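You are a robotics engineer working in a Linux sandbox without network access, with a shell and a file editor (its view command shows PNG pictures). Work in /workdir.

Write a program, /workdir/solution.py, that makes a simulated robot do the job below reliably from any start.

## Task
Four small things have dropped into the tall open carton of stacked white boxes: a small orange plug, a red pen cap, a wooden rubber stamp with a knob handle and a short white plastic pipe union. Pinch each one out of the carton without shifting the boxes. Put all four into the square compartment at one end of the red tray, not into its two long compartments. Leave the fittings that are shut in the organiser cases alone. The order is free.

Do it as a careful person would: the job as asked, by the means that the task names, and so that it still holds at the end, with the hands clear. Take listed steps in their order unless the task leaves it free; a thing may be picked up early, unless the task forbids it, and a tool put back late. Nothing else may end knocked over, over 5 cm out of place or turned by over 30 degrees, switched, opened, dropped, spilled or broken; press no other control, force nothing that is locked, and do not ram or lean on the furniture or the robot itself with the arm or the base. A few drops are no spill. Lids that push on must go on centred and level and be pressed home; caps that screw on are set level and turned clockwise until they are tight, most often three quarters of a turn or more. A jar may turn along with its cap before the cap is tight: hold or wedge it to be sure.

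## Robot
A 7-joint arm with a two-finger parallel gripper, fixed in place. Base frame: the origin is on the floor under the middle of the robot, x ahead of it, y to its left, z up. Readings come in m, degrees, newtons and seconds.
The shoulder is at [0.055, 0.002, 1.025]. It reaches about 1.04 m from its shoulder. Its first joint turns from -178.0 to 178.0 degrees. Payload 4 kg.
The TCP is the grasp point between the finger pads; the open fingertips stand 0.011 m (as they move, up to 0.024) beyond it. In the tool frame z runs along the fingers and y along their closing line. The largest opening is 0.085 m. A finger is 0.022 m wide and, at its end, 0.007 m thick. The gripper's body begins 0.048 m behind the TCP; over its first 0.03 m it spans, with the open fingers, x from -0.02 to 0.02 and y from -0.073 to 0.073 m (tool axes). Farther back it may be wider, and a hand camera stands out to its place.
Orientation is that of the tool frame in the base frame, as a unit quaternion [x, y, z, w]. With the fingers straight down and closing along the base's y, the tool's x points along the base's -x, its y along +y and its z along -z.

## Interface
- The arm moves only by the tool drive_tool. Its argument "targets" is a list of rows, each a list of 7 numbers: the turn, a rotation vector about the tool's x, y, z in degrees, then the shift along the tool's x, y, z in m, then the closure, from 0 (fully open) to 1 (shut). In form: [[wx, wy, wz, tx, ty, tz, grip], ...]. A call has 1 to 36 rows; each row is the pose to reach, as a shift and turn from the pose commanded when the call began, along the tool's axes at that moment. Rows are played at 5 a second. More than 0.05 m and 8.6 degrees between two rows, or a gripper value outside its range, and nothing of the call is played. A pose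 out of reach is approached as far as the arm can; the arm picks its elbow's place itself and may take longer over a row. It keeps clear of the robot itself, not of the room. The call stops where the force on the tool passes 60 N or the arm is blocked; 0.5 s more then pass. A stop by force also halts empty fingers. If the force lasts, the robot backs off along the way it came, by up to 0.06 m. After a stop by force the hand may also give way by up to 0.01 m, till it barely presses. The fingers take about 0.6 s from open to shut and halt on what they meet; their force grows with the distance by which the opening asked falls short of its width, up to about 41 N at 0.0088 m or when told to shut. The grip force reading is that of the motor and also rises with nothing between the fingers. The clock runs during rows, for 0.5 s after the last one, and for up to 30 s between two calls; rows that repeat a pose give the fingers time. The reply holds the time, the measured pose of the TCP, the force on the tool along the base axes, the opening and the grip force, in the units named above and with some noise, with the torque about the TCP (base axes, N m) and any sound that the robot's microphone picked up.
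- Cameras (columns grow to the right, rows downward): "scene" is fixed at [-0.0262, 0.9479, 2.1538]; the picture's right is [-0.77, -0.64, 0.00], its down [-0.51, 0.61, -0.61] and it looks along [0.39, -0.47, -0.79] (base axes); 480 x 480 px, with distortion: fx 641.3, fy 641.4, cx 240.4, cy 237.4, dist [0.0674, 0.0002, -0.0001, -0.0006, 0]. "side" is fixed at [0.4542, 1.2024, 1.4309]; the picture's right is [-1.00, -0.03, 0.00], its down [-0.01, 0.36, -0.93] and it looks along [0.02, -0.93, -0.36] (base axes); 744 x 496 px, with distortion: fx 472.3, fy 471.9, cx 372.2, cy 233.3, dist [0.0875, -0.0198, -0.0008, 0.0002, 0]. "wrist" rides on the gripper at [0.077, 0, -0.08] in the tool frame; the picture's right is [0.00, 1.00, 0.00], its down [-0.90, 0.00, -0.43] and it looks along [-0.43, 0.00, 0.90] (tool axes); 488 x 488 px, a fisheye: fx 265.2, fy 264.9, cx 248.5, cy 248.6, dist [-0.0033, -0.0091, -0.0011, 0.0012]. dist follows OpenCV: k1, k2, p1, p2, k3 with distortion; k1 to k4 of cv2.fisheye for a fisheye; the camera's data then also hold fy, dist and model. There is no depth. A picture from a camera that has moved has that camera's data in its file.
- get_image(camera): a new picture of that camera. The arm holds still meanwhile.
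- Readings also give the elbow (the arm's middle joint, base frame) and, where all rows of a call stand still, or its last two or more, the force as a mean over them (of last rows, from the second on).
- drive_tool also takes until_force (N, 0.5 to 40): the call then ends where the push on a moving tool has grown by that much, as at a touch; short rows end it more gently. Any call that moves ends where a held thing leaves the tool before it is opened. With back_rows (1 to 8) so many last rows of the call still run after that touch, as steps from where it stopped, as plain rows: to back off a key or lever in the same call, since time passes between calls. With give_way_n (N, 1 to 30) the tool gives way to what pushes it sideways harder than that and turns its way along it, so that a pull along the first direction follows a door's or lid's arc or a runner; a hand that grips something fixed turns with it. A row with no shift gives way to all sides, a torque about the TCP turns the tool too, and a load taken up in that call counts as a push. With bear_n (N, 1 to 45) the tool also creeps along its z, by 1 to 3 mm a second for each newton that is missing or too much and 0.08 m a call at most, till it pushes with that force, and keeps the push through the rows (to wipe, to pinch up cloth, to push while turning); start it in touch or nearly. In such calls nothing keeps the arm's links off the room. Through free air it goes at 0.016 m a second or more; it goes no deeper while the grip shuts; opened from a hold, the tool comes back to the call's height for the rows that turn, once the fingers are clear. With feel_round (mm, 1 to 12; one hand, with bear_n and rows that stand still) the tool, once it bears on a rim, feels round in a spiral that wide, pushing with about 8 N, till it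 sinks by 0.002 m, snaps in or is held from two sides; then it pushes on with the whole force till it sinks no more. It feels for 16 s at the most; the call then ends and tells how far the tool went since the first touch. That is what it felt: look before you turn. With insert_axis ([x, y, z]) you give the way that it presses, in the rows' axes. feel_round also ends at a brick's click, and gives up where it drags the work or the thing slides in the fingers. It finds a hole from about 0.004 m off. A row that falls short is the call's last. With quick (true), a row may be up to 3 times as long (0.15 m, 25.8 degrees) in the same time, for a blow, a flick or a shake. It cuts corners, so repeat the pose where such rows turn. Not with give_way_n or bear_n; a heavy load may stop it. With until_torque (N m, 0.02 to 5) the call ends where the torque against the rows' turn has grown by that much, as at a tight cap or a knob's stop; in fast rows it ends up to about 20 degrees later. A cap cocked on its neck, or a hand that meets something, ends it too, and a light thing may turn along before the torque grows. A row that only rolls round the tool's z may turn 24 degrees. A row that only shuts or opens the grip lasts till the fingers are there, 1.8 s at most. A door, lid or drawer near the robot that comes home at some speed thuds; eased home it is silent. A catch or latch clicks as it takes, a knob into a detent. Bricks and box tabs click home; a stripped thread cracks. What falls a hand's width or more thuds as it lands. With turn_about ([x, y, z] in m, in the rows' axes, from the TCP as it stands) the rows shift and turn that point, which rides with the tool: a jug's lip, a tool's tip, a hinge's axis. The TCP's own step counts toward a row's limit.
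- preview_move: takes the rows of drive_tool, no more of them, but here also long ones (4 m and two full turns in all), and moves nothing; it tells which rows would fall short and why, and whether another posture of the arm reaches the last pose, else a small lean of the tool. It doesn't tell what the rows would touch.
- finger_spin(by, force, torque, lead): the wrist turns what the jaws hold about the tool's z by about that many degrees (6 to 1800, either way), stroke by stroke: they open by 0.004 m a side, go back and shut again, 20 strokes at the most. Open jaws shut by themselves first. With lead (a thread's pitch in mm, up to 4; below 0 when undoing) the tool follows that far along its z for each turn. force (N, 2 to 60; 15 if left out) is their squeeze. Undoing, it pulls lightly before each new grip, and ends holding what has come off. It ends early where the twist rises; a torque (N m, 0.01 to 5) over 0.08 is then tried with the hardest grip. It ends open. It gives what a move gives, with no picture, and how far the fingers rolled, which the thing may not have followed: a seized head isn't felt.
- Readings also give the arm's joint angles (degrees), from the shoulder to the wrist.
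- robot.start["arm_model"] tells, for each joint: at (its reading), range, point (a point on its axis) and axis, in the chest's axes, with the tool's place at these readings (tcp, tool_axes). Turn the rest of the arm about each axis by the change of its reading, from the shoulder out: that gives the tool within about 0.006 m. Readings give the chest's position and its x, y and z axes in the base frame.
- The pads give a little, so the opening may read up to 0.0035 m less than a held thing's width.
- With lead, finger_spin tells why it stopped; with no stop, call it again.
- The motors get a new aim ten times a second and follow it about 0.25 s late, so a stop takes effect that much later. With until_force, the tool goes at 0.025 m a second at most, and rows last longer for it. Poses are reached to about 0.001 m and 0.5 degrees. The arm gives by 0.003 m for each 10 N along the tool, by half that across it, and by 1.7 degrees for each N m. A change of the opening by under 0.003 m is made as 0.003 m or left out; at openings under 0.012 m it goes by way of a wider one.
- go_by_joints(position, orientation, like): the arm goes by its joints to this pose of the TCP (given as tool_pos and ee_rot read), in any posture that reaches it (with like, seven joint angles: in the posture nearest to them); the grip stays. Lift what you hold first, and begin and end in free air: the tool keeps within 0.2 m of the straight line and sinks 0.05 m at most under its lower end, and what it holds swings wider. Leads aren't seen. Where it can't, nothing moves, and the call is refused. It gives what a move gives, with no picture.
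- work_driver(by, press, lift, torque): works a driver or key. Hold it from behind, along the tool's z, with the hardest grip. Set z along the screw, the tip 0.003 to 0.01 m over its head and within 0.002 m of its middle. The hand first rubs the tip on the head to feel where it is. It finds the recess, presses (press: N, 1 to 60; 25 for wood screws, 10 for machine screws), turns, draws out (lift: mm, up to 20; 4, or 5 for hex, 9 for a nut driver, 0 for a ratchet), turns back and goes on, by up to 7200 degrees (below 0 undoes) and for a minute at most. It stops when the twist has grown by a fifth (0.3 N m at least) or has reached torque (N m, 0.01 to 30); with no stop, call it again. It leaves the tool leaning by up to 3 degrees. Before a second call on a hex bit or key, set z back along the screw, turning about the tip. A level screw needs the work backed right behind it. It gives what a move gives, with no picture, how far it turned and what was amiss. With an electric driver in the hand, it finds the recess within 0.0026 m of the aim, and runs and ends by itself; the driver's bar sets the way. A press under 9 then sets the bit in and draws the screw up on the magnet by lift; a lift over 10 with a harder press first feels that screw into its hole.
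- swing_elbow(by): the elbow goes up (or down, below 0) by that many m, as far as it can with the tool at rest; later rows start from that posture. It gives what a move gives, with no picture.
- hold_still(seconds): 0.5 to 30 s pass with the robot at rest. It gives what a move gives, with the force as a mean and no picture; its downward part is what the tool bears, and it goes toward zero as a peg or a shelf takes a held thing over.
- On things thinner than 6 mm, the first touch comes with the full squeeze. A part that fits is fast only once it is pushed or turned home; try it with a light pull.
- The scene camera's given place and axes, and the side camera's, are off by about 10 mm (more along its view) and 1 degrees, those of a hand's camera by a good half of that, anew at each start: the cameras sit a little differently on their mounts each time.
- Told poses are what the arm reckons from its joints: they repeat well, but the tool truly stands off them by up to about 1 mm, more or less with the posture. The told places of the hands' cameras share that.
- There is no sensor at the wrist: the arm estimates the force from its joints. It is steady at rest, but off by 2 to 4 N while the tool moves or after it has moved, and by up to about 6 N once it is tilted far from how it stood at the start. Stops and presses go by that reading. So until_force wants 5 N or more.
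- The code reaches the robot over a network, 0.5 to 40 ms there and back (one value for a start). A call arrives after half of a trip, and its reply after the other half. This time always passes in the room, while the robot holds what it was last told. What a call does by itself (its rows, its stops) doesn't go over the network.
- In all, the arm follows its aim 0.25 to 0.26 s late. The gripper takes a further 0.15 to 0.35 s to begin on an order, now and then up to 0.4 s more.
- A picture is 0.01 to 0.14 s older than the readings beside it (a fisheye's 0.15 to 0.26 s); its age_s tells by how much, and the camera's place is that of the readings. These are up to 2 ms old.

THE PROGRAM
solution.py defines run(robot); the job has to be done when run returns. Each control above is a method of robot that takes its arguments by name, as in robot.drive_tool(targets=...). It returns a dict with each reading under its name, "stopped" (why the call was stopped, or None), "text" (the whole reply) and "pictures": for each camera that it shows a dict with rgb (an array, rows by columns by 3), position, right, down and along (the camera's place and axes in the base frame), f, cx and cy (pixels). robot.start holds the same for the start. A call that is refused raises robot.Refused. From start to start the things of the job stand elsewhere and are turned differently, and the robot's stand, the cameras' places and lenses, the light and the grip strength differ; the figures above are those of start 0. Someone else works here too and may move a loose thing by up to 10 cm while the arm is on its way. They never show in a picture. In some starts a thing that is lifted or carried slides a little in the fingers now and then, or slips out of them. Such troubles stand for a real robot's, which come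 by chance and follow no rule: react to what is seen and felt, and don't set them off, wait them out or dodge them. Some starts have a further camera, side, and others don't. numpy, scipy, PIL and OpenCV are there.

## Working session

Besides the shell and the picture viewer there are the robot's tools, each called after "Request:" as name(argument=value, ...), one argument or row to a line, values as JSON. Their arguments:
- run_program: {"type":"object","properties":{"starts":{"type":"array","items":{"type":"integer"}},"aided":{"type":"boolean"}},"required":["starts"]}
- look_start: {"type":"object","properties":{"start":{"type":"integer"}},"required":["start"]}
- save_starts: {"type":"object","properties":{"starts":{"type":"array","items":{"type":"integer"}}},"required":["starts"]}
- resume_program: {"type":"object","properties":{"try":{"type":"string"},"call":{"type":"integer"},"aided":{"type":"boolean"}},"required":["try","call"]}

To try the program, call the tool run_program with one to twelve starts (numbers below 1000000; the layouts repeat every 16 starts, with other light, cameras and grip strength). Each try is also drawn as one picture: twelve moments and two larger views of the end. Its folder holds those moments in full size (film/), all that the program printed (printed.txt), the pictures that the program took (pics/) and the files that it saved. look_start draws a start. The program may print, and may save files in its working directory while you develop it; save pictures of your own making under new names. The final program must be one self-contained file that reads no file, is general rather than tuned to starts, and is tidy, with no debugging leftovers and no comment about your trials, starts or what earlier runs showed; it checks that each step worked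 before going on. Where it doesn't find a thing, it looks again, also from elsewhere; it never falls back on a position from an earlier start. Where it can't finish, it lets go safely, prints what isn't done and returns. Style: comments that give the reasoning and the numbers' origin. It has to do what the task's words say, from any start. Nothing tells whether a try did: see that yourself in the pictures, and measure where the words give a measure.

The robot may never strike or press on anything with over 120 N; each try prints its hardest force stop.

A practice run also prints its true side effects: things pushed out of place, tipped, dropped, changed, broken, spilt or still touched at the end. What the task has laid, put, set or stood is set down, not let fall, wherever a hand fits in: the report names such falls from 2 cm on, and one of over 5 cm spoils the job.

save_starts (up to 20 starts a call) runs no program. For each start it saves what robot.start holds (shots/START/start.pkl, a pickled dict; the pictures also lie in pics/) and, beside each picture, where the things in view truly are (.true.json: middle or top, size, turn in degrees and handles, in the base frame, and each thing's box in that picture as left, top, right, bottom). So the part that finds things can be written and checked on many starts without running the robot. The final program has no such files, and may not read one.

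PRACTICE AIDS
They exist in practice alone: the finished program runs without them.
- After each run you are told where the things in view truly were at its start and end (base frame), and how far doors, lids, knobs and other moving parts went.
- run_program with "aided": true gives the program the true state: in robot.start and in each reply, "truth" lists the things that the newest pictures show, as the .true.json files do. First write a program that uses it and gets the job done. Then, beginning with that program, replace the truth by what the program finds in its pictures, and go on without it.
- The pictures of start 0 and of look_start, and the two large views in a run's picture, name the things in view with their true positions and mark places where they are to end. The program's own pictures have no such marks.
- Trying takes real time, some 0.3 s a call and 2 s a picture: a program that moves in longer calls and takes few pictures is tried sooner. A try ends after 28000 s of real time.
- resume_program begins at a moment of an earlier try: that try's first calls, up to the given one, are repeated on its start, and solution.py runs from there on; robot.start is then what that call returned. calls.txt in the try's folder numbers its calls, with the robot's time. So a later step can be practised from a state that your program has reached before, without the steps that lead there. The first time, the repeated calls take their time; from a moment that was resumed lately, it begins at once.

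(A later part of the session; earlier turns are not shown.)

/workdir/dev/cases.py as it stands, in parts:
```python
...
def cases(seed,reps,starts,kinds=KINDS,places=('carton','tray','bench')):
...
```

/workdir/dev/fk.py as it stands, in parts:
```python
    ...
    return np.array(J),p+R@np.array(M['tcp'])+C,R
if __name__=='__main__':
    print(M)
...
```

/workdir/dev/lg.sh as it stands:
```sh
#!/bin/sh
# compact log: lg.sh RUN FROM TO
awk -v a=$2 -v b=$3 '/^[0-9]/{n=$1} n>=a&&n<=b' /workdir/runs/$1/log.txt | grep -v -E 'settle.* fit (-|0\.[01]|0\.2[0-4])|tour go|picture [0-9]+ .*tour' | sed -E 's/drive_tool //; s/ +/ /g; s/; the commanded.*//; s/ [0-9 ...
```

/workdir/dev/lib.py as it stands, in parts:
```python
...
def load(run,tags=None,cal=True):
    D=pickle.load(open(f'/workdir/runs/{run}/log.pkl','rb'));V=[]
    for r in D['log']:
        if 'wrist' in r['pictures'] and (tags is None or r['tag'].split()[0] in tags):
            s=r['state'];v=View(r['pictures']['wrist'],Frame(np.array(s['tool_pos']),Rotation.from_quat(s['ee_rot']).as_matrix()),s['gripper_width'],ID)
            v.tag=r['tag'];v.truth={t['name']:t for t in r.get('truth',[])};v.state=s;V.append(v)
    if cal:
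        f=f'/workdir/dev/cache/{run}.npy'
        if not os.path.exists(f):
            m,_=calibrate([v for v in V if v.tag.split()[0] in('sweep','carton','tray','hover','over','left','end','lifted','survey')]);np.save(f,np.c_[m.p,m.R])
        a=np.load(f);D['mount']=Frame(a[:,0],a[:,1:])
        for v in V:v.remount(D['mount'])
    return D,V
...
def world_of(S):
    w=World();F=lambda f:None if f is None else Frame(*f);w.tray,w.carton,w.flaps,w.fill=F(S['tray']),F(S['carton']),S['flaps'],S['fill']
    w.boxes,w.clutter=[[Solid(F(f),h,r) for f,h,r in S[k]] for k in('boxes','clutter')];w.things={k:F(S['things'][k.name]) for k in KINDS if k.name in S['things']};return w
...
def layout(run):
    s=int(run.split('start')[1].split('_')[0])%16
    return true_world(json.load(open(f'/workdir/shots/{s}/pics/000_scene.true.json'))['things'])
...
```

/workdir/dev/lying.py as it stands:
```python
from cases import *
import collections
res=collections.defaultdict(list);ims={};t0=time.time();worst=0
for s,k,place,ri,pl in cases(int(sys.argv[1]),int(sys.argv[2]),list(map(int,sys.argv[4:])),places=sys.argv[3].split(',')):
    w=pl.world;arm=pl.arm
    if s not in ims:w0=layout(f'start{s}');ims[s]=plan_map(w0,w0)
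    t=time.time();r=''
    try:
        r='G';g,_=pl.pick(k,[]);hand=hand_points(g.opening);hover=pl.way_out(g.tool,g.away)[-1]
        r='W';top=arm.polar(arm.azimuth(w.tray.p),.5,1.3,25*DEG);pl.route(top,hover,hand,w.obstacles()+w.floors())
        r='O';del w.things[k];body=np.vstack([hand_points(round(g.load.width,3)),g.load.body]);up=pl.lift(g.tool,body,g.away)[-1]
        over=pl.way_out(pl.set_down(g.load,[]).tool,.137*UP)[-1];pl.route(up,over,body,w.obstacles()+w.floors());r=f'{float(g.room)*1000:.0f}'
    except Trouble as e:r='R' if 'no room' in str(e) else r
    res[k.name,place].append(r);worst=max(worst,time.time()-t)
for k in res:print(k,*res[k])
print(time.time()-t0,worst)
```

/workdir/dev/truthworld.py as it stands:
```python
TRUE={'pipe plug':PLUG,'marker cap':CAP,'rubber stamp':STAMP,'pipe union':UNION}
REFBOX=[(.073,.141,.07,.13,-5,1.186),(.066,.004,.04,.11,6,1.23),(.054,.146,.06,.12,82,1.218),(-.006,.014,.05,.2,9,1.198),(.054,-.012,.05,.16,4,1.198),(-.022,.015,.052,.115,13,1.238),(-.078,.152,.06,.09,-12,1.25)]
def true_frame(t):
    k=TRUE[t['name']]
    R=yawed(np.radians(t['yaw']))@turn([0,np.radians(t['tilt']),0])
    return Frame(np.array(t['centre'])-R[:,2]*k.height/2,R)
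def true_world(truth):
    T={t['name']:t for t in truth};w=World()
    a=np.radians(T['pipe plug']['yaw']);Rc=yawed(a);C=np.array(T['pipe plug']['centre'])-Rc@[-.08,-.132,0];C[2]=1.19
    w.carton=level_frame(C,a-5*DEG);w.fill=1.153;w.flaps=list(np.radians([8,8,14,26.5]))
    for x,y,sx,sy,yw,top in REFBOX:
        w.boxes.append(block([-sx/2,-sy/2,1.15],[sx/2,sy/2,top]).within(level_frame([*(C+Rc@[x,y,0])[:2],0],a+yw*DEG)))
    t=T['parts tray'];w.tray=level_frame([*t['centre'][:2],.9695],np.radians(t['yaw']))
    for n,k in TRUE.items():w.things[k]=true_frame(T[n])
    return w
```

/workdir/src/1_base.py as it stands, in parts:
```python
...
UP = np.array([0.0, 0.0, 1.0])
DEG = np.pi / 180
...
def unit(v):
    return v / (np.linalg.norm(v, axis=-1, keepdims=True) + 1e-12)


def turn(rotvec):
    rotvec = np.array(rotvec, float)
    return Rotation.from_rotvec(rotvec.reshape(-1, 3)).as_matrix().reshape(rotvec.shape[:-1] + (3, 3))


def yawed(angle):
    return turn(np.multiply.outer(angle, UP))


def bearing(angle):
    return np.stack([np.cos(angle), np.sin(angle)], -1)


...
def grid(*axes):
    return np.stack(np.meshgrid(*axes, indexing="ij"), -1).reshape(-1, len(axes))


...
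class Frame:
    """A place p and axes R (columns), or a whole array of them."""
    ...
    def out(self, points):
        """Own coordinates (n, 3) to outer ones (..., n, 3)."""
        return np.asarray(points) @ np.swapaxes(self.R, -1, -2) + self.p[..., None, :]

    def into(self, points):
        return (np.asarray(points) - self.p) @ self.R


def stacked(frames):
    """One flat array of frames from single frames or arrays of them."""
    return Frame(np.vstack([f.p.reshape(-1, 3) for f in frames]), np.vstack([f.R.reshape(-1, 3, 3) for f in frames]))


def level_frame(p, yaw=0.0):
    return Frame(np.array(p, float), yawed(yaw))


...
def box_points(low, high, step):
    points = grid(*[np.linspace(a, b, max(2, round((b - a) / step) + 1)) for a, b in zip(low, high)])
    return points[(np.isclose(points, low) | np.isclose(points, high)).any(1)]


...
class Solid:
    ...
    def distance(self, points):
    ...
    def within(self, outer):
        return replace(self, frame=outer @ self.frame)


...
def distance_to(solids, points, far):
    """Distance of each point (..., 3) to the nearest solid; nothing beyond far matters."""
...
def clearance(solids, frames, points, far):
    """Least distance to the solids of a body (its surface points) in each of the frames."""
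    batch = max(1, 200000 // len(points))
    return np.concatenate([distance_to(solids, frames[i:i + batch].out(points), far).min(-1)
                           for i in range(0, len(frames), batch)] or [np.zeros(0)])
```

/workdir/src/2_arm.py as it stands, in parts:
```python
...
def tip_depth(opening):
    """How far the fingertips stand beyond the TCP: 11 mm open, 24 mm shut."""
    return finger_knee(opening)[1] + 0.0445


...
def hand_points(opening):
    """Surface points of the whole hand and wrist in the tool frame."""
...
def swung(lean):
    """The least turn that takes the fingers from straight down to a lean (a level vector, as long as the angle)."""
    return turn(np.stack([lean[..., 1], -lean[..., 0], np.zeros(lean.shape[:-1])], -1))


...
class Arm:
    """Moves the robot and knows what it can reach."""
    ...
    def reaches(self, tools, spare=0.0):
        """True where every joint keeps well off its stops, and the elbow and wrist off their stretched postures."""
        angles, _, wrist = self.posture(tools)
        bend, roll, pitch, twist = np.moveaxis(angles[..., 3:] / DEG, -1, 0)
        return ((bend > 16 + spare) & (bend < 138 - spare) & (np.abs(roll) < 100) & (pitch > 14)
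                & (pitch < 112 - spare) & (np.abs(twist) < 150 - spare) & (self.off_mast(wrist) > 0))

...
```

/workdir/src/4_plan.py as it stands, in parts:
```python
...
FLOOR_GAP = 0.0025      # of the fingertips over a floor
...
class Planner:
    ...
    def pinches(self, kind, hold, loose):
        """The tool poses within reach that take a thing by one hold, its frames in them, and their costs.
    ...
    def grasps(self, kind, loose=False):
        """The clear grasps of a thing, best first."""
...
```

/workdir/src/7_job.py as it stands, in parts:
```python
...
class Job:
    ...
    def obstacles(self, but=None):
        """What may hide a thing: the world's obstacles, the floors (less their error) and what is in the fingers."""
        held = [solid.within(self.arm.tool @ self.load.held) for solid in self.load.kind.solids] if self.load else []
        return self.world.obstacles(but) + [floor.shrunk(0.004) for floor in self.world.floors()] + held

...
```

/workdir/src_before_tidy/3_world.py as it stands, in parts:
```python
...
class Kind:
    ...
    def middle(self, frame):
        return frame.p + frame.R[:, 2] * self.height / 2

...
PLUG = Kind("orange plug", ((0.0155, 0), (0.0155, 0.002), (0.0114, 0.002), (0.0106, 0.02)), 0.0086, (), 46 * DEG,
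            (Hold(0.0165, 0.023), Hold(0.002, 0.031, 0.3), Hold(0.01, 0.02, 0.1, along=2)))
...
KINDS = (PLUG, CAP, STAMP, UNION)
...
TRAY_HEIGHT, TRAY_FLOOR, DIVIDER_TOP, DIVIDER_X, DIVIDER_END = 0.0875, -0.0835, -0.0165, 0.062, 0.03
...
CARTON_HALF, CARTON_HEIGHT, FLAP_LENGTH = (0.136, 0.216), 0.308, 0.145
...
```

```bash
cd /workdir/dev; cat cases.py; cat > moves.py <<'E'
from lib import *
for run in sorted(os.listdir('../runs')):
    if run[:3] not in('006','007','009','010') or not os.path.exists(f'../runs/{run}/log.pkl'):continue
    try:D=pickle.load(open(f'../runs/{run}/log.pkl','rb'))
    except Exception as e:continue
    last={};held=set();out=[]
    for r in D['log']:
        S=r.get('world')
        if not S:continue
        if S['load']:held.add(S['load'][0])
        for n,f in S['things'].items():
            k=[k for k in KINDS if k.name==n][0];m=k.middle(Frame(*f))
            if n in last and n not in held and np.linalg.norm(m-last[n])>.015 and m[2]>1.1:
                w=world_of(S);gap=clearance(w.obstacles(but=k),stacked([Frame(*f)]),k.points,.1)[0]
                out.append(f'{n} {np.linalg.norm(m-last[n]):.3f} gap {gap:.3f} up {f[1][2,2]:.2f}')
            last[n]=m
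    print(run,out)
E
python moves.py
```

```text
from lib import *
def cases(seed,reps,starts,kinds=KINDS,places=('carton','tray','bench')):
  for s in starts:
    class R:start=pickle.load(open(f'../shots/{s}/start.pkl','rb'))
    arm=Arm(R)
    for n,k in enumerate(KINDS):
      for pi,place in enumerate(('carton','tray','bench')):
        if k not in kinds or place not in places:continue
        for rep in range(reps):
            rng=np.random.default_rng([seed,s,n,pi,rep])
            w=layout(f'start{s}');pl=Planner(arm,w)
            for j,o in enumerate(KINDS[:n]):w.things[o]=w.tray@level_frame([*[(.105,.005),(.155,.045),(.13,-.045)][j],TRAY_FLOOR])
            del w.things[k];sp=w.spots((w.carton.p+w.tray.p)/2,.4);c=w.carton.into(sp);t=w.tray.into(sp)
            sp=sp[dict(carton=(sp[:,2]>1.1)&(sp[:,2]<1.16)&(c[:,1]<.03),tray=(np.abs(t[:,:2])<TRAY_HALF).all(1)&(t[:,0]<.06)&(sp[:,2]>.884),bench=(sp[:,2]<.883)&(c[:,0]<.14)&(c[:,0]>-.2)&(c[:,1]<-.25)&(c[:,1]>-.58))[place]]
            for _ in range(9999):
                ri=rng.integers(len(k.rests)) if k is PLUG else 1+(k is STAMP and rng.random()<.15)
                f=level_frame(sp[rng.integers(len(sp))],rng.uniform(0,7))@k.rests[ri]
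                if distance_to(w.obstacles(),f.out(k.points),.01).min()>0:break
            w.things[k]=f
            yield s,k,place,ri,pl
006_start0 []
006_start10 []
006_start11 []
006_start5 []
007_start17 []
007_start18 []
007_start19 []
007_start23 []
007_start24 []
007_start25 []
009_start28 []
009_start29 []
009_start30 []
009_start31 ['pipe union 0.068 gap 0.032 up 1.00']
009_start34 []
009_start36 []
010_start33 ['orange plug 0.066 gap 0.011 up 1.00']
010_start35 []
010_start37 []
010_start38 ['orange plug 0.070 gap 0.011 up 1.00']
010_start39 []
010_start40 []
010_start48 []
```

```bash
cd /workdir/dev; cat > mv.py <<'E'
from lib import *
RUNS=[r for r in sorted(os.listdir('../runs')) if r[:3] in('009','010')]
def survey(run):
    f=f'cache/{run}.w'
    if not os.path.exists(f):
        D=pickle.load(open(f'../runs/{run}/log.pkl','rb'))
        S=next(r['world'] for r in D['log'] if len(r['world']['things'])==4);st={k:v for k,v in D['start'].items() if k!='pictures'}
        pickle.dump((S,st),open(f,'wb'))
    return pickle.load(open(f,'rb'))
def moved(seed,reps,runs=RUNS,kinds=KINDS,gap=.009):
    for run in runs:
        S,st=survey(run)
        class R:start=st
        arm=Arm(R)
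        for n,k in enumerate(KINDS):
            if k not in kinds:continue
            for rep in range(reps):
                rng=np.random.default_rng([seed,int(run.split('start')[1]),n,rep]);w=world_of(S);pl=Planner(arm,w)
                for j,o in enumerate(KINDS[:n]):w.things[o]=w.tray@level_frame([*[(.105,.005),(.155,.045),(.13,-.045)][j],TRAY_FLOOR])
                f0=w.things.pop(k)
                for _ in range(9999):
                    f=Frame(f0.p+[*rng.uniform(.03,.1)*bearing(rng.uniform(0,2*np.pi)),0],yawed(rng.uniform(-.4,.4))@f0.R)
                    if (np.abs(w.carton.into(f.p)[:2])<CARTON_HALF).all() and distance_to(w.obstacles(),f.out(k.points),.02).min()>gap:break
                w.things[k]=f
                yield run,k,rep,pl
if __name__=='__main__':
    import collections
    res=collections.defaultdict(list);t0=time.time();bad=[]
    for run,k,rep,pl in moved(int(sys.argv[1]),int(sys.argv[2]),kinds=[KINDS[int(c)] for c in sys.argv[3]]):
        g=next(iter(pl.grasps(k)),None);r=''
        if g is None or g.room<.002:
            h=next(iter(pl.grasps(k,True)),None);r='L'
            g=h if h and (g is None or h.room>g.room) else g
        r='G' if g is None else r+f'{float(g.room)*1000:.0f}'
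        res[k.name].append(r)
        if g is None or g.room<.002:bad.append((run,KINDS.index(k),rep,r))
    for k in res:print(k,*res[k])
    print(bad,time.time()-t0)
E
(python mv.py 0 6 01 > /tmp/m1 2>&1 & python mv.py 0 6 23 > /tmp/m2 2>&1; wait); cat /tmp/m1 /tmp/m2
```

```text
orange plug 3 7 9 9 9 9 9 9 9 9 6 7 9 9 9 9 9 9 4 9 8 8 9 8 9 8 9 9 9 9 4 9 L4 9 G 9 9 2 9 9 9 9 9 9 6 9 9 9 9 9 9 9 7 8 9 9 9 5 9 9 9 9 3 L5 9 9 9 9 9 L2 9 9 9 9 9 9 9 5
red pen cap 9 7 7 2 9 7 9 8 9 L9 7 7 9 3 9 9 9 9 L7 3 L9 9 9 L9 9 9 9 9 9 9 L9 4 9 5 9 9 9 8 9 9 9 6 2 9 9 9 2 9 9 9 9 9 9 9 L8 9 7 9 9 9 9 9 9 L7 9 9 3 9 3 9 9 9 8 9 9 9 9 9
[('009_start36', 0, 4, 'G')] 32.19303607940674
rubber stamp 9 9 9 9 9 9 9 9 9 9 9 9 9 9 9 9 9 9 9 9 9 9 9 9 9 9 9 9 9 9 9 9 9 9 9 9 9 9 9 9 9 9 9 9 9 9 9 9 9 9 9 9 9 9 9 9 9 9 9 9 9 9 9 9 9 9 9 9 9 9 9 9 9 9 9 9 9 9
pipe union 4 9 9 9 9 9 9 9 9 5 9 9 8 8 9 9 9 9 7 9 L9 6 6 9 9 9 9 9 7 9 9 9 9 5 2 8 9 9 9 4 L8 9 8 9 6 9 7 7 9 9 9 9 9 9 9 9 9 6 9 9 9 7 9 9 9 9 9 9 6 9 9 9 7 9 9 9 9 5
[] 26.253072500228882
```

```bash
cd /workdir; grep -n -E "##|left the tool" runs/010_start37/log.txt | cut -c1-220; dev/lg.sh 010_start37 58 140 150
```

```text
102:76 deliver go drive_tool 20  t 142.8 [0.4472, 0.0861, 1.2587] F [0.9, 0.2, 1.4] w 0.0108 0.1 q [0, 10, -10, 56, -4, 107, 91] stopped in row 14: the held thing left the tool; the commanded pose is now the measured one
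104:## the orange plug slipped; looking again
124:## no clear grasp for the orange plug; looking again
180:132 deliver go drive_tool 14  t 258.7 [0.471, 0.0002, 1.2638] F [-0.7, 0.2, -0.4] w 0.0081 0.1 q [7, 9, 2, 57, 7, 104, -38] stopped in row 12: the held thing left the tool; the commanded pose is now the measured one 
182:## the red pen cap slipped; looking again
288:## All four things are in the square compartment.
 calibrate [ 0.0004 0.0041 -0.0071] 4492
 best_fit [0.3347 0.0654 0.9692] 0.64
 best_fit [0.7191 0.3196 1.1897] 0.36
 find_flaps [20. 34. 10. 42.]
 find_fill -0.035903283485045456
 settle orange plug 12v [0.5668 0.2834 1.1621] up 1.00 moved 1.3 fit 0.60
 find_thing orange plug 0.60
 settle red pen cap 12v [0.6129 0.1878 1.1741] up 1.00 moved 1.6 fit 0.66
 find_thing red pen cap 0.66
 settle rubber stamp 12v [0.6764 0.1589 1.192 ] up 1.00 moved 1.3 fit 0.51
 find_thing rubber stamp 0.51
 settle pipe union 12v [0.6279 0.3889 1.1931] up 1.00 moved 1.4 fit 0.54
 find_thing pipe union 0.54
 find_boxes 37
 find_clutter 59
 pick orange plug lean 7 twist 0 room 9.0 w 0.023 span 0.023 away [0. 0. 0.0516]
67 close_in 5 t 127.9 [0.3768, -0.021, 1.3703] F [-0.2, 0.1, 0.7] w 0.0397 0.1 q [0, -3, 4, 50, 0, 112, 0] 
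68 close_in go swing go_by_joints 0 t 130.5 [0.5657, 0.2829, 1.2341] F [-0.7, -0.6, 0.0] w 0.0397 0.0 q [29, 37, 0, 20, 0, 111, 0] 
69 close_in go swing hold_still 0 t 131.5 [0.5657, 0.2825, 1.2343] F [-0.7, -0.5, -0.1] w 0.0397 0.1 q [29, 37, 0, 20, 0, 111, 0] 
70 picture 24 close_in
 settle orange plug 1v [0.567 0.2834 1.1621] up 1.00 moved 0.2 fit 0.53
 settle red pen cap 1v [0.6131 0.1879 1.1741] up 1.00 moved 0.2 fit 0.62
 settle rubber stamp 1v [0.6766 0.1591 1.192 ] up 1.00 moved 0.3 fit 0.61
 settle pipe union 1v [0.6281 0.389 1.1931] up 1.00 moved 0.2 fit 0.55
71 close_in 5 8 t 135.0 [0.5654, 0.2826, 1.1827] F [0.0, -0.6, 0.4] w 0.0397 0.0 q [29, 37, 0, 29, 0, 107, 0] 
72 picture 25 close_in
 settle orange plug 1v [0.5668 0.283 1.1621] up 1.00 moved 0.5 fit 0.42
 settle red pen cap 1v [0.6131 0.1876 1.1741] up 1.00 moved 0.3 fit 0.57
73 pinch 5 t 137.2 [0.565, 0.2829, 1.1823] F [0.2, -0.8, 0.3] w 0.0219 30.6 q [29, 37, 0, 29, 0, 107, 0] 
74 pinch 2 t 138.4 [0.5654, 0.2829, 1.2343] F [-0.4, -0.3, 0.5] w 0.0219 30.3 q [29, 37, 0, 18, 0, 112, 0] 
 set_down lean 7 twist 133 room 6.2 [0.3987 0.0026 0.9162] merit -0.9 up 1.00
75 deliver go 1 t 139.7 [0.5655, 0.2829, 1.2593] F [1.4, -0.2, 0.9] w 0.0219 30.1 q [29, 35, 0, 18, 0, 111, 0] 
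76 deliver go 20 t 142.8 [0.4472, 0.0861, 1.2587] F [0.9, 0.2, 1.4] w 0.0108 0.1 q [0, 10, -10, 56, -4, 107, 91] stopped in row 14: the held thing lef
77 deliver go arrived hold_still 0 t 144.3 [0.4475, 0.0858, 1.2592] F [1.0, -0.2, 0.5] w 0.014 0.1 q [0, 10, -10, 56, -4, 107, 91] 
## the orange plug slipped; looking again
78 recover hold_still 0 t 146.3 [0.4475, 0.0858, 1.2592] F [1.1, -0.2, 0.6] w 0.014 0.1 q [0, 10, -10, 56, -4, 107, 91] 
81 hunt look_round tour open_hand 5 t 152.5 [0.4182, 0.0549, 1.1492] F [-0.5, 0.8, 0.1] w 0.0848 0.2 q [-9, -6, -2, 98, -20, 73, 54] 
 settle orange plug 4v [0.5447 0.1102 0.885 ] up 0.99 moved 8.0 fit 0.33
 settle orange plug 4v [0.5367 0.1087 0.8946] up -0.26 moved 1.7 fit 0.69
 find_thing orange plug 0.69
## no clear grasp for the orange plug; looking again
91 recover hold_still 0 t 174.7 [0.3859, 0.2153, 1.148] F [0.6, -0.5, 0.6] w 0.0848 0.0 q [20, 2, -22, 88, 10, 79, 26] 
 settle orange plug 4v [0.5367 0.109 0.8946] up -0.26 moved 0.3 fit 0.68
 pick orange plug lean 43 twist -89 room 5.4 w 0.031 span 0.032 away [ 0.031 -0.0767 0.0443]
104 close_in 5 t 204.2 [0.5371, -0.0191, 1.1491] F [0.3, 1.0, 0.2] w 0.0424 0.1 q [-6, 12, 1, 76, -7, 79, -30] 
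105 close_in go 9 t 207.0 [0.5737, -0.0228, 1.1494] F [-0.1, 0.3, -0.6] w 0.0424 0.1 q [-21, 38, 4, 46, -40, 112, -64] 
106 close_in go 9 t 209.3 [0.5733, -0.0234, 0.9564] F [0.1, 1.0, -0.3] w 0.0424 0.1 q [-18, 52, 5, 56, -34, 103, -54] 
107 close_in go 5 t 210.8 [0.5742, 0.0172, 0.9578] F [0.5, 1.6, -1.6] w 0.0424 0.1 q [-15, 50, 4, 60, -35, 100, -56] 
108 picture 34 close_in
 settle orange plug 1v [0.537 0.1095 0.8946] up -0.26 moved 0.6 fit 0.47
109 close_in 7 8 t 215.8 [0.543, 0.0946, 0.9122] F [1.4, 0.5, -0.7] w 0.0424 0.0 q [-9, 47, 2, 76, -37, 85, -54] 
110 picture 35 close_in
 settle orange plug 1v [0.5379 0.1078 0.8946] up -0.26 moved 1.9 fit 0.42
111 pinch 5 t 217.9 [0.543, 0.0946, 0.9122] F [1.4, 0.6, -0.7] w 0.0308 30.5 q [-9, 47, 2, 76, -37, 85, -54] 
112 pinch 4 t 219.4 [0.5765, 0.0203, 0.9568] F [0.1, 1.1, -1.0] w 0.0308 30.1 q [-15, 51, 4, 59, -35, 100, -57] 
 set_down lean 31 twist -54 room 1.7 [ 0.4 -0.011 0.9209] merit -2.5 up -0.48
113 deliver go 2 t 220.9 [0.5765, -0.0192, 0.9571] F [-0.9, 1.2, -0.8] w 0.0308 30.2 q [-18, 53, 4, 55, -34, 103, -55] 
114 deliver go 5 t 222.4 [0.5775, -0.0191, 1.0587] F [0.9, 0.9, -0.6] w 0.0308 30.3 q [-19, 47, 4, 47, -36, 112, -62] 
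115 deliver go 11 t 225.1 [0.3992, -0.0113, 1.0573] F [-0.9, -0.1, 0.1] w 0.0308 29.9 q [-11, 25, 2, 81, -13, 103, -42] 
116 picture 36 deliver
 best_fit [0.3339 0.0639 0.9692] 0.56
 set_down lean 31 twist -54 room 1.7 [ 0.4 -0.011 0.9209] merit -2.5 up -0.48
117 deliver go 4 t 226.9 [0.3998, -0.0103, 1.0284] F [-0.1, 0.5, -0.3] w 0.0308 30.4 q [-11, 26, 2, 84, -13, 99, -41] 
118 deliver lower 4 10 t 231.5 [0.3994, -0.0111, 0.9327] F [0.4, 1.5, 0.1] w 0.0308 30.2 q [-11, 33, 3, 93, -13, 84, -38] 
119 deliver lower 22 5 t 235.4 [0.4007, -0.0112, 0.9196] F [-0.2, 0.9, 0.4] w 0.0308 30.5 q [-11, 34, 3, 94, -13, 82, -37] stopped in row 17: the forc
120 deliver release 5 t 237.3 [0.4007, -0.0112, 0.9196] F [-0.3, 1.0, -0.1] w 0.04 0.0 q [-11, 34, 3, 94, -13, 82, -37] 
121 deliver release back_off 8 t 239.4 [0.4003, -0.0115, 1.0272] F [0.5, 1.2, -0.4] w 0.04 0.0 q [-11, 26, 3, 84, -13, 99, -40] 
122 picture 37 deliver
 settle orange plug 1v [ 0.3933 -0.005 0.8973] up -0.26 moved 2.5 fit 0.38
 pick red pen cap lean 13 twist 0 room 9.0 w 0.018 span 0.018 away [0. 0. 0.0419]
123 close_in 5 t 242.8 [0.4003, -0.0115, 1.0271] F [0.4, 1.2, -0.5] w 0.034 0.2 q [-11, 26, 3, 84, -13, 99, -40] 
124 close_in go 9 t 245.3 [0.4002, -0.0102, 1.2401] F [0.3, 0.7, -0.5] w 0.034 0.2 q [-13, 8, 5, 65, -19, 112, -44] 
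125 close_in go 14 t 248.6 [0.6097, 0.1872, 1.2399] F [0.9, 0.2, 0.7] w 0.034 0.0 q [17, 36, -8, 20, 6, 110, -2] 
126 picture 38 close_in
 settle red pen cap 1v [0.613 0.1876 1.1741] up 1.00 moved 0.2 fit 0.49
 settle rubber stamp 1v [0.6768 0.1592 1.192 ] up 1.00 moved 0.5 fit 0.42
127 close_in 5 8 t 251.6 [0.6107, 0.1865, 1.1978] F [-0.3, -0.2, -0.3] w 0.034 0.1 q [15, 32, -9, 37, 6, 98, -2] 
128 picture 39 close_in
 settle red pen cap 1v [0.6128 0.1877 1.1741] up 1.00 moved 0.2 fit 0.57
 settle rubber stamp 1v [0.6767 0.1589 1.192 ] up 1.00 moved 0.3 fit 0.40
129 pinch 5 t 253.8 [0.6107, 0.1865, 1.1977] F [-0.3, -0.1, -0.3] w 0.0175 25.7 q [15, 32, -9, 37, 6, 98, -2] 
130 pinch 2 t 254.9 [0.6111, 0.1864, 1.2393] F [0.5, -0.9, 0.0] w 0.0175 26.0 q [17, 38, -8, 17, 6, 112, -1] 
 set_down lean 13 twist -41 room 9.0 [ 0.4415 -0.04 0.9308] merit -0.3 up 1.00
131 deliver go 1 t 255.9 [0.6117, 0.1868, 1.264] F [1.1, 0.7, -0.9] w 0.0175 25.3 q [17, 36, -8, 16, 6, 111, -1] 
132 deliver go 14 t 258.7 [0.471, 0.0002, 1.2638] F [-0.7, 0.2, -0.4] w 0.0081 0.1 q [7, 9, 2, 57, 7, 104, -38] stopped in row 12: the held thing left
133 deliver go arrived hold_still 0 t 260.2 [0.4711, 0.0002, 1.2638] F [-0.8, -0.4, -0.2] w 0.0081 0.1 q [7, 9, 2, 57, 7, 104, -38] 
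## the red pen cap slipped; looking again
134 recover hold_still 0 t 262.2 [0.4711, 0.0002, 1.2638] F [-0.8, -0.4, -0.2] w 0.0081 0.1 q [7, 9, 2, 57, 7, 104, -38] 
137 hunt look_round tour open_hand 5 t 268.4 [0.4417, -0.0014, 1.1491] F [1.1, -0.2, 0.6] w 0.0853 0.0 q [3, -7, 3, 98, 0, 67, 0] 
```

View /workdir/runs/010_start37/film.png

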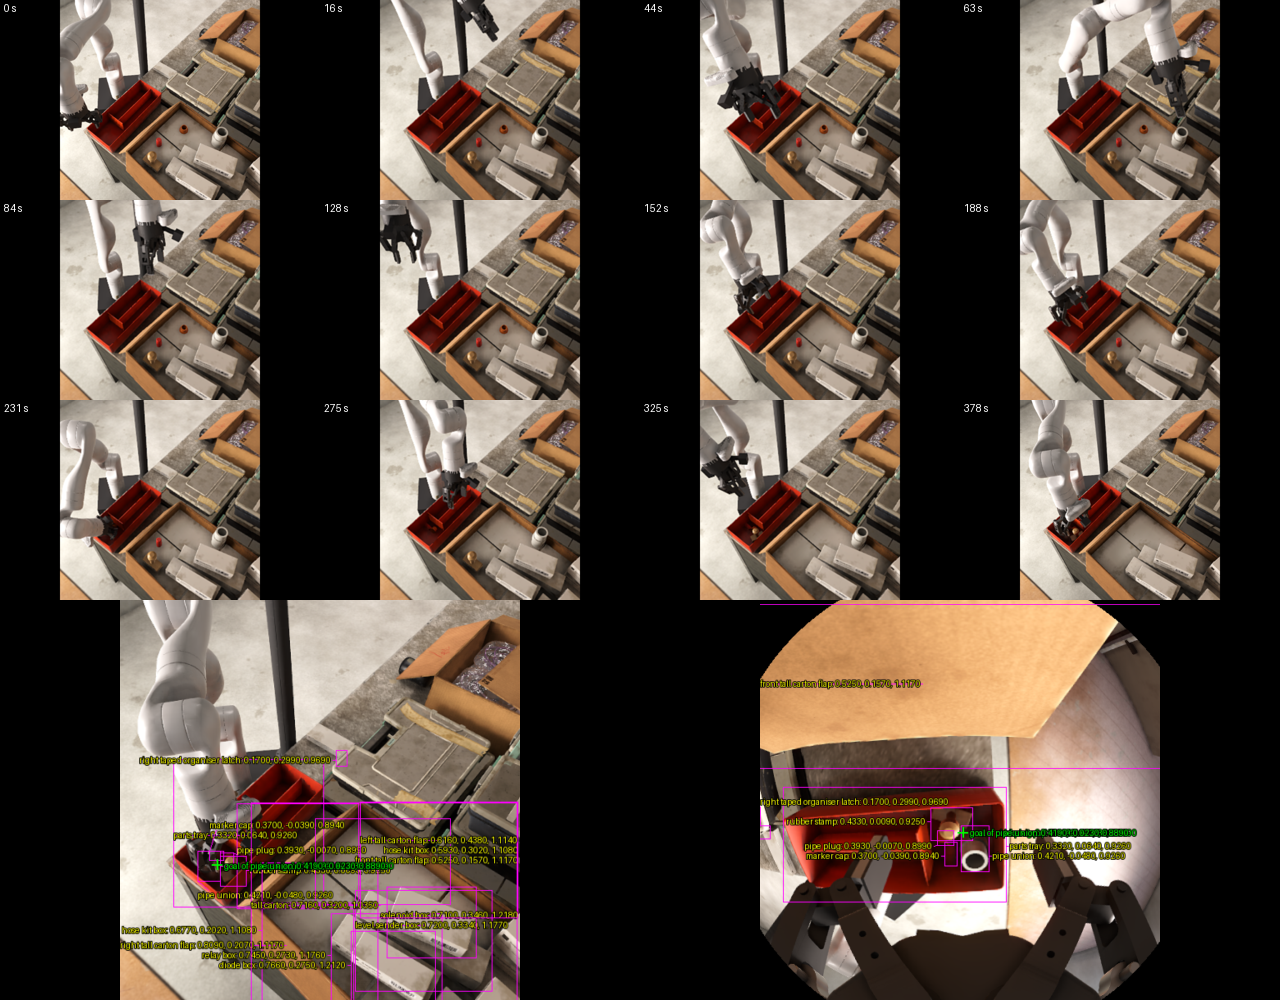

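```bash
cd /workdir/dev; cat sabo.py; cat > a37.py <<'E'
from lib import *
import collections
def probe(run,idx):
    D=pickle.load(open(f'../runs/{run}/log.pkl','rb'))
    class R:start=D['start']
    arm=Arm(R);w=world_of(D['log'][idx]['world'] if idx>=0 else D['world']);pl=Planner(arm,w);k=PLUG
    print(run,idx,w.things[k].p,w.things[k].R[2])
    solids=w.obstacles(but=k)
    for loose in (False,True):
        for hold in k.holds:
            tools,held,costs=pl.pinches(k,hold,loose)
            if len(tools):
                c=clearance(solids,tools,hand_points(round(hold.width+.01,3))[::3],.009);print(loose,hold,len(tools),(c>.001).sum(),np.sort(c)[::-1][:5])
        t=time.time();g=list(pl.grasps(k,loose));print(len(g),[round(float(x.room),4) for x in g[:8]],time.time()-t)
probe('010_start37',30);probe('010_start37',34);probe('010_start38',-1)
E
python a37.py
```

```text
# ---- dev only: open the fingers at a chosen moment of a carry, to get real dropped things to practise on
_rng=np.random.default_rng();_plan={};_Rec=Rec
class Rec(_Rec):
    def drive_tool(s,**k):
        call=_Rec.__getattr__(s,'drive_tool');j=s.job
        if j is None or j.load is None or k['targets'][0][:6]==[0]*6:return call(**k)
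        n=j.load.kind.name
        if n not in _plan:_plan[n]=(_rng.choice(['none','lift','transit','square'],p=PHASES),_rng.random())
        phase,u=_plan[n];T=np.array(k['targets']);tool=j.arm.tool;P=tool.out(T[:,3:6]);o=j.grasp.tool.p;sq=j.world.square
        d=np.linalg.norm((P-o)[:,:2],axis=1)/np.linalg.norm((sq-o)[:2])
        hit={'none':d<0,'done':d<0,'lift':(P[:,2]-o[2]>.03+.06*u)|(d>.1),'transit':d>.15+.65*u,'square':(d>.8)&(P[:,2]<sq[2]+.03+.3*u)}[phase]
        if not hit.any():return call(**k)
        i=hit.argmax();_plan[n]=('done',0);w=max(0,T[0,6]-.3);s.say('#### drop',n,phase,P[i]);
        rows=T[:i+4].copy();rows[max(0,i-1):,6]=w;call(targets=rows.tolist()[:36]);r=call(targets=[[0]*6+[T[0,6]]]*4)
        return dict(r,stopped='stopped in row 1: the held thing left the tool')
PHASES=[.35,.2,.3,.15]
010_start37 30 [0.5408 0.1    0.8972] [-0.9649  0.     -0.2627]
False Hold(z=0.0165, width=0.023, cost=0.0, along=None, x=0.0) 172 0 [-0.0028 -0.0029 -0.003  -0.003  -0.003 ]
False Hold(z=0.002, width=0.031, cost=0.3, along=None, x=0.0) 358 12 [0.009  0.0086 0.0078 0.0073 0.0066]
False Hold(z=0.01, width=0.02, cost=0.1, along=2, x=0.0) 32 0 [-0.0028 -0.0032 -0.0033 -0.0033 -0.0035]
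0 [] 0.622692346572876
True Hold(z=0.0165, width=0.023, cost=0.0, along=None, x=0.0) 2338 0 [ 0.0007 -0.0015 -0.0016 -0.0017 -0.0018]
True Hold(z=0.002, width=0.031, cost=0.3, along=None, x=0.0) 6051 116 [0.009 0.009 0.009 0.009 0.009]
True Hold(z=0.01, width=0.02, cost=0.1, along=2, x=0.0) 2934 20 [0.009  0.0073 0.0069 0.006  0.005 ]
0 [] 3.4809722900390625
010_start37 34 [0.5405 0.1001 0.8972] [-0.9649  0.     -0.2627]
False Hold(z=0.0165, width=0.023, cost=0.0, along=None, x=0.0) 174 0 [-0.0025 -0.0029 -0.0031 -0.0031 -0.0031]
False Hold(z=0.002, width=0.031, cost=0.3, along=None, x=0.0) 359 14 [0.009  0.0089 0.0084 0.0078 0.0071]
False Hold(z=0.01, width=0.02, cost=0.1, along=2, x=0.0) 34 0 [-0.0029 -0.0034 -0.0036 -0.0036 -0.0037]
0 [] 0.44198012351989746
True Hold(z=0.0165, width=0.023, cost=0.0, along=None, x=0.0) 2363 0 [ 0.0008 -0.0015 -0.0016 -0.0018 -0.002 ]
True Hold(z=0.002, width=0.031, cost=0.3, along=None, x=0.0) 6052 113 [0.009 0.009 0.009 0.009 0.009]
True Hold(z=0.01, width=0.02, cost=0.1, along=2, x=0.0) 2925 23 [0.009  0.0079 0.0079 0.0064 0.0063]
1 [0.0054] 3.1573266983032227
010_start38 -1 [0.663  0.2898 1.1532] [0. 0. 1.]
False Hold(z=0.0165, width=0.023, cost=0.0, along=None, x=0.0) 214 0 [ 0.0007  0.0007  0.0002 -0.0005 -0.0006]
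0 [] 0.02206134796142578
True Hold(z=0.0165, width=0.023, cost=0.0, along=None, x=0.0) 497 1 [0.0013 0.0007 0.0003 0.0003 0.0001]
0 [] 0.16703152656555176
```

```bash
cd /workdir/dev; (timeout 560 python lying.py 1 2 carton,tray,bench 0 2 5 8 > /tmp/l1 2>&1 & timeout 560 python lying.py 1 2 carton,tray,bench 1 7 9 13 > /tmp/l2 2>&1; wait); cat /tmp/l1 /tmp/l2
```

```text
('orange plug', 'carton') 5 9 G 9 9 3 5 7
('orange plug', 'tray') G 4 1 7 G G G 8
('orange plug', 'bench') G 9 9 6 9 6 G 9
('red pen cap', 'carton') G G 9 G 9 6 9 9
('red pen cap', 'tray') G G 4 4 1 G 6 G
('red pen cap', 'bench') 9 G 2 5 7 6 G 9
('rubber stamp', 'carton') 8 9 8 9 9 9 9 9
('rubber stamp', 'tray') G G G 9 4 3 8 6
('rubber stamp', 'bench') 9 9 5 7 9 2 9 9
('pipe union', 'carton') 9 9 9 9 9 9 8 9
('pipe union', 'tray') 9 G 5 5 G G 4 G
('pipe union', 'bench') G 9 1 G 9 9 G G
394.4527106285095 35.54810070991516
('orange plug', 'carton') 3 9 4 5 9 9 8 9
('orange plug', 'tray') 8 G 2 6 5 7 G 6
('orange plug', 'bench') G 4 O 7 3 G 6 G
('red pen cap', 'carton') 5 5 6 9 4 9 G 3
('red pen cap', 'tray') 7 4 G 8 G 9 G 4
('red pen cap', 'bench') 9 8 4 4 G G 9 9
('rubber stamp', 'carton') 9 9 9 9 9 9 9 9
('rubber stamp', 'tray') 9 6 7 9 5 6 9 5
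('rubber stamp', 'bench') 6 G 9 9 G 9 9 G
('pipe union', 'carton') 9 9 9 8 6 9 9 7
('pipe union', 'tray') G G 3 G 8 G 9 3
('pipe union', 'bench') 9 2 9 9 7 G 9 8
481.819167137146 32.61651968955994
```

```bash
cd /workdir/dev; cat > hard.py <<'E'
from cases import *
out=[]
for s,k,place,ri,pl in cases(1,3,list(map(int,sys.argv[2:]))):
    g=next(iter(pl.grasps(k)),None)
    if g is None or g.room<.002:
        h=next(iter(pl.grasps(k,True)),None)
        if h is None or h.room<.002:
            out.append((s,KINDS.index(k),place,{KINDS.index(a):(f.p,f.R) for a,f in pl.world.things.items()}))
pickle.dump(out,open(sys.argv[1],'wb'));print(len(out))
E
(timeout 570 python hard.py cache/h1.pkl 0 2 5 8 > /tmp/l1 2>&1 & timeout 570 python hard.py cache/h2.pkl 1 7 9 13 > /tmp/l2 2>&1; wait); cat /tmp/l1 /tmp/l2
cat > hardlib.py <<'E'
from lib import *
import mv
def hard():
    for s,n,place,T in pickle.load(open('cache/h1.pkl','rb'))+pickle.load(open('cache/h2.pkl','rb')):
        class R:start=pickle.load(open(f'../shots/{s}/start.pkl','rb'))
        w=layout(f'start{s}');w.things={KINDS[a]:Frame(*f) for a,f in T.items()}
        yield f'{s} {KINDS[n].name[-5:]} {place}',KINDS[n],Planner(Arm(R),w)
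    for run,idx in(('010_start37',30),('010_start38',30)):
        D=pickle.load(open(f'../runs/{run}/log.pkl','rb'))
        class R:start=D['start']
        yield run,PLUG,Planner(Arm(R),world_of(D['log'][idx]['world']))
E
```

```text
42
33
```

```bash
cd /workdir/dev; cat > diag.py <<'E'
from hardlib import *
def pinches(self, kind, hold, P, spare=3, offmax=.007, cz=.5):
        thing = self.world.things[kind]
        axis, spot = thing.R[:, 2], thing.out([[hold.x, 0, hold.z]])[0]
        lean, heading, twist, aside, inside = P.T
        fingers = swung(lean[:, None] * bearing(heading)) @ -UP
        line = np.cross(fingers, UP if abs(axis[2]) > 0.98 else axis) if hold.along is None else thing.R[:, hold.along]
        across = unit(np.cross(line, fingers))
        axes = np.stack([across, np.cross(fingers, across), fingers], -1) @ yawed(twist)
        closing = axes[..., 1]
        if hold.along is None:
            square = unit(closing - np.outer(closing @ axis, axis))
        else:
            square = unit(np.outer(closing @ line, line))
        skew = np.arccos(np.clip((closing * square).sum(1), -1, 1))
        offset = aside[:, None] * axes[..., 0] - (tip_depth(hold.width) - inside[:,None]) * fingers
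        floor = thing.out(kind.points)[:, 2].min() + (0.0025 if kind is PLUG and axis[2] > 0.9 else 0)
        tips = grid([-0.011, 0.011], np.array([-1, 1]) * (hold.width / 2 + 0.014), [tip_depth(hold.width - 0.003)])
        raised = np.maximum(floor + FLOOR_GAP - Frame(spot + offset, axes).out(tips)[..., 2].min(1), 0)
        offset += raised[:, None] * UP
        tools, off_middle = Frame(spot + offset, axes), np.abs((offset * axes[..., 0]).sum(1))
        usable = (self.arm.reaches(tools, spare=spare) & (skew < kind.slack)
                  & (np.abs(closing[:, 2]) < cz) & (inside+raised * fingers[:, 2] > 0.003) & (off_middle < offmax))
        squared = Frame(spot, turn(unit(np.cross(closing, square)) * skew[:, None])) @ Frame(offset, axes)
        pad = box_points([-0.011, hold.width / 2 + 0.001, -0.015], [0.011, hold.width / 2 + 0.002, tips[0, 2]], 0.0025)
        pads = np.vstack([pad, pad * [1, -1, 1]])
        usable[usable] = clearance(kind.solids, thing.inverse @ squared[usable], pads, 0.002) > 0
        return tools[usable],P[usable]
def rooms(pl,k,hold,tools):
    thing=pl.world.things[k];solids=[s for s in pl.world.obstacles(but=k) if s.distance(thing.p)<.4];own=[s.within(thing) for s in k.solids]
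    x, y, z = np.abs(np.moveaxis((tools.inverse @ thing).out(k.points) + [0, 0, 1], -1, 0))
    between = (x < 0.012) & (z < 1 + tip_depth(hold.width))
    spans = np.maximum(np.ceil((y * between).max(1, initial=0) * 1000 - 0.5) / 500, hold.width);r=np.full(len(tools),-1.)
    for span in np.unique(spans[spans<.081]):
        i=np.flatnonzero(spans==span);h=hand_points(min(round(span+.01,3),.085));c=clearance(solids,tools[i],h[::31],.009);r[i]=c-.01
        i=i[np.argsort(-c)[:150]];r[i]=clearance(solids,tools[i],h[::2],.009)
        i=i[r[i]>-.003];o=clearance(own,tools[i],h[::2],.002);r[i[o<.0005]]=-1
    return r
rng=np.random.default_rng(0)
def search(pl,k,maxlean=53,depth=(.011,.011),side=.006,rounds=4,**kw):
    best=(-1,None)
    for hold in k.holds:
        lo,hi=np.array([0,0,0,-side,depth[0]]),np.array([maxlean*DEG,2*np.pi,2*np.pi,side,depth[1]]);P=rng.uniform(lo,hi,(12000,5))
        for r in range(rounds):
            tools,P=pinches(pl,k,hold,P,**kw)
            if not len(P):break
            c=rooms(pl,k,hold,tools);i=np.argsort(-c)[:15]
            if c[i[0]]>best[0]:best=(c[i[0]],hold,P[i[0]])
            if c[i[0]]<-.004 and r:break
            P=np.repeat(P[i],60,0);P[1:]+=rng.normal(size=(len(P)-1,5))*[4*DEG,10*DEG,8*DEG,.002,.002]*.7**r;P[:,[0,3,4]]=np.clip(P,lo,hi)[:,[0,3,4]]
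    return best
if __name__=='__main__':
  for n,(name,k,pl) in enumerate(hard()):
    if n%2!=int(sys.argv[1]):continue
    t=time.time();g=-1
    for hold in k.holds:
        tools,_,_=pl.pinches(k,hold,True)
        if len(tools):g=max(g,rooms(pl,k,hold,tools).max())
    a=search(pl,k);b=search(pl,k,75,(.005,.016),.008,offmax=.0085,cz=.7,spare=0)
    print(name,'up %.1f'%pl.world.things[k].R[2,2],'grid %.1f opt %.1f wide %.1f'%(g*1000,a[0]*1000,b[0]*1000),k.holds.index(b[1]) if b[1] else '',(b[2]*[1/DEG,1/DEG,1/DEG,1000,1000]).round().astype(int) if b[1] else '','%.0fs'%(time.time()-t),flush=True)
E
(timeout 570 python diag.py 0 > /tmp/l1 2>&1 & timeout 570 python diag.py 1 > /tmp/l2 2>&1; wait); cat /tmp/l1 /tmp/l2 | sort -k3,3 -k2,2
```

```text
010_start37 up -0.3 grid 9.0 opt 9.0 wide 9.0 0 [ 68 327 326  -3   5] 4s
010_start38 up 1.0 grid 1.4 opt 1.7 wide 2.8 0 [ 56 312 -12   8   5] 1s
0  plug bench up -0.3 grid -3.4 opt -2.1 wide -1.3 0 [ 18  27 145  -6   9] 1s
0  plug bench up -1.0 grid -0.8 opt -2.5 wide -0.3 1 [23 17 48  8  5] 1s
1  plug bench up -1.0 grid 3.0 opt 9.0 wide 9.0 1 [ 19  50 262   8   7] 1s
13  plug bench up -0.3 grid 0.2 opt 4.4 wide 3.8 2 [ 19 315 171  -6   5] 3s
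7  plug bench up -1.0 grid 7.2 opt 9.0 wide 9.0 1 [ 38 352 170   4   8] 1s
8  plug bench up -0.3 grid 7.3 opt 7.5 wide 8.4 2 [ 14 306  17  -1   6] 3s
9  plug bench up -0.3 grid 8.1 opt 9.0 wide 9.0 2 [ 36 265   8  -4  10] 3s
1 stamp bench up -0.0 grid 4.7 opt 9.0 wide 9.0 6 [ 21 297 349   0   5] 5s
13 stamp bench up -0.0 grid 2.0 opt 2.2 wide 2.7 0 [  9 344  23  -8  15] 3s
5 stamp bench up -0.0 grid 5.1 opt 7.0 wide 9.0 5 [ 31 355 158  -6   5] 4s
9 stamp bench up -0.0 grid 3.4 opt 3.7 wide 8.1 0 [ 14 255   7   8   6] 3s
0 union bench up 0.0 grid -3.1 opt -2.8 wide -1.6 2 [ 31 300 168  -5   5] 7s
2 union bench up 0.0 grid 9.0 opt 9.0 wide 9.0 0 [ 21 295 335  -5  12] 6s
2 union bench up 0.0 grid 9.0 opt 9.0 wide 9.0 5 [  0 268 181  -6   9] 5s
8 union bench up 0.0 grid -2.2 opt 1.8 wide 0.6 1 [ 52 367  14  -3   5] 7s
8 union bench up 0.0 grid 5.6 opt 6.7 wide 7.8 3 [ 19 341 195   8   7] 4s
9 union bench up 0.0 grid 6.8 opt 8.5 wide 8.5 5 [  9 228 180   4  14] 7s
0 n cap bench up 0.0 grid -3.8 opt -3.1 wide -1.8 1 [ 51  95 201  -3   7] 1s
0 n cap carton up 0.0 grid -19.8 opt -15.9 wide -13.8 1 [ 50 318  48   0  10] 1s
0 n cap carton up 0.0 grid -23.3 opt -10.7 wide -10.3 1 [ 64 321 342  -1  11] 1s
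0 n cap tray up 0.0 grid -1.6 opt -0.3 wide -0.7 3 [  3 246  24  -4  10] 4s
0 n cap tray up 0.0 grid 1.9 opt 3.7 wide 3.6 3 [  6 320 342  -8  10] 4s
0 n cap tray up 0.0 grid 2.6 opt 3.8 wide 5.4 3 [ 15 321 201  -4  16] 4s
1 n cap bench up 0.0 grid 9.0 opt 9.0 wide 9.0 0 [ 42 356 144   2  13] 3s
1 n cap carton up 0.0 grid -20.3 opt -16.3 wide -11.7 3 [ 73 321 354   7   9] 0s
1 n cap tray up 0.0 grid -2.8 opt -1.4 wide -1.5 1 [24 40  5  4  8] 1s
13 n cap bench up 0.0 grid 6.8 opt 7.8 wide 8.6 0 [ 11 353 206  -7   6] 1s
13 n cap carton up 0.0 grid -0.6 opt 7.4 wide 7.6 0 [22 56 24  4 13] 1s
13 n cap carton up 0.0 grid -11.9 opt -10.6 wide -5.6 1 [ 29  47 310  -6   8] 1s
13 n cap tray up 0.0 grid -0.9 opt 2.5 wide 3.6 2 [ 16 359 226  -8   5] 3s
2 n cap bench up 0.0 grid 6.4 opt 9.0 wide 9.0 0 [ 13 315  46   5  14] 1s
2 n cap carton up 0.0 grid -1.6 opt 0.9 wide 1.3 2 [ 27 330 225   5   7] 1s
2 n cap carton up 0.0 grid -2.5 opt 4.0 wide 4.0 2 [ 20 344 227   4  11] 1s
2 n cap tray up 0.0 grid -1.7 opt -0.6 wide -0.5 0 [ 13  91 199  -4   7] 3s
5 n cap tray up 0.0 grid -0.6 opt 0.3 wide 1.3 2 [  7 248 152  -7   6] 3s
5 n cap tray up 0.0 grid -1.8 opt -0.5 wide -0.5 0 [  0  99 189  -2  12] 3s
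5 n cap tray up 0.0 grid 1.3 opt 6.6 wide 7.2 2 [  5 154 134   0  14] 1s
7 n cap bench up 0.0 grid 3.0 opt 9.0 wide 9.0 0 [ 36  -6 340  -1   9] 3s
7 n cap tray up 0.0 grid 1.0 opt 1.7 wide 1.9 2 [  7 325 338   8  14] 3s
8 n cap bench up 0.0 grid -0.6 opt 3.5 wide 5.0 3 [  9 319 341  -4  13] 3s
8 n cap bench up 0.0 grid 4.7 opt 5.9 wide 6.0 3 [ 12 295 197  -7   9] 4s
8 n cap carton up 0.0 grid -1.9 opt 1.0 wide 8.5 2 [ 55 303   9  -4  12] 1s
8 n cap tray up 0.0 grid -1.1 opt -0.5 wide -0.3 2 [  9 319 202   5   9] 3s
9 n cap bench up 0.0 grid -3.4 opt -1.8 wide 9.0 3 [ 73 268 190   3   5] 1s
9 n cap bench up 0.0 grid 1.7 opt 6.4 wide 8.1 0 [ 36 268 172  -2  10] 4s
9 n cap bench up 0.0 grid 9.0 opt 9.0 wide 9.0 0 [  0 259  40   1  10] 4s
9 n cap carton up 0.0 grid -6.6 opt -6.9 wide -3.5 3 [ 72 209 172  -1   7] 1s
9 n cap tray up 0.0 grid -2.5 opt -0.5 wide 0.1 1 [21 17  9 -5 13] 1s
9 n cap tray up 0.0 grid 2.5 opt 4.0 wide 5.1 3 [  6 167 172  -8   8] 3s
2  plug carton up 1.0 grid -12.3 opt -7.9 wide -5.4 0 [ 18 314 305   8   6] 0s
8 union carton up 0.0 grid 2.0 opt 1.6 wide 9.0 0 [ 31  91 199   7   5] 4s
0  plug tray up -0.3 grid 4.4 opt 6.5 wide 7.2 1 [ 11   4 219  -8  11] 3s
0  plug tray up 1.0 grid 5.6 opt 8.7 wide 9.0 0 [ 16 284 142   6   5] 1s
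1  plug tray up -0.3 grid -2.6 opt -1.7 wide -1.6 1 [ 31 377 137   7   7] 1s
13  plug tray up -1.0 grid -0.3 opt 3.5 wide 9.0 1 [ 23  45 257   6   5] 1s
2  plug tray up -1.0 grid 2.7 opt 9.0 wide 9.0 1 [ 21 366 104  -3   7] 1s
5  plug tray up -0.3 grid -1.4 opt -0.8 wide 7.2 2 [ 19 135  -3  -1   6] 2s
5  plug tray up -0.3 grid -2.8 opt -2.2 wide -0.8 1 [ 16 146 312  -3   5] 1s
8  plug tray up -1.0 grid -1.0 opt 6.9 wide 9.0 1 [ 24  39 279   0   5] 1s
9  plug tray up -1.0 grid 1.2 opt 2.8 wide 3.1 1 [ 18 175 116  -7   6] 1s
0 stamp tray up -0.0 grid -0.0 opt 0.6 wide 3.0 6 [ 19 193 356  -4   5] 4s
0 stamp tray up -0.0 grid 2.7 opt 4.7 wide 4.4 2 [  9 303 176  -7   7] 5s
2 stamp tray up -0.3 grid 2.5 opt 2.6 wide 6.6 5 [ 28 193 183  -8   5] 4s
7 stamp tray up -0.0 grid 0.2 opt 0.4 wide 2.3 2 [  8 146 177  -8   5] 3s
0 union tray up 0.0 grid -2.4 opt -1.9 wide -1.1 5 [  2 315 359   3   5] 7s
1 union tray up 0.0 grid -2.9 opt -2.5 wide -0.6 3 [ 47 349 207  -7   8] 3s
1 union tray up 0.0 grid 1.0 opt 1.3 wide 1.3 5 [  8 132 362   3   8] 5s
1 union tray up 0.0 grid 1.1 opt 1.1 wide 2.1 5 [ 2  3 -1 -7  6] 5s
13 union tray up 0.0 grid -2.5 opt -2.0 wide -1.0 2 [  9 182 166  -7   5] 7s
5 union tray up 0.0 grid -0.9 opt 0.6 wide 2.0 5 [  0 341 182   3   6] 6s
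5 union tray up 0.0 grid -1.2 opt 0.7 wide 1.8 3 [ 24 227  25   8   5] 7s
7 union tray up 0.0 grid -0.9 opt -0.4 wide 2.4 1 [ 18  45 347  -8   5] 6s
8 union tray up 0.0 grid -2.1 opt -1.7 wide 0.1 2 [ 22 103  24   6   5] 4s
8 union tray up 0.0 grid -2.4 opt -1.9 wide -1.8 3 [  3  50 356   0   8] 5s
9 union tray up 0.0 grid -2.4 opt -1.9 wide 1.3 3 [ 30 269 199  -5   5] 4s
```

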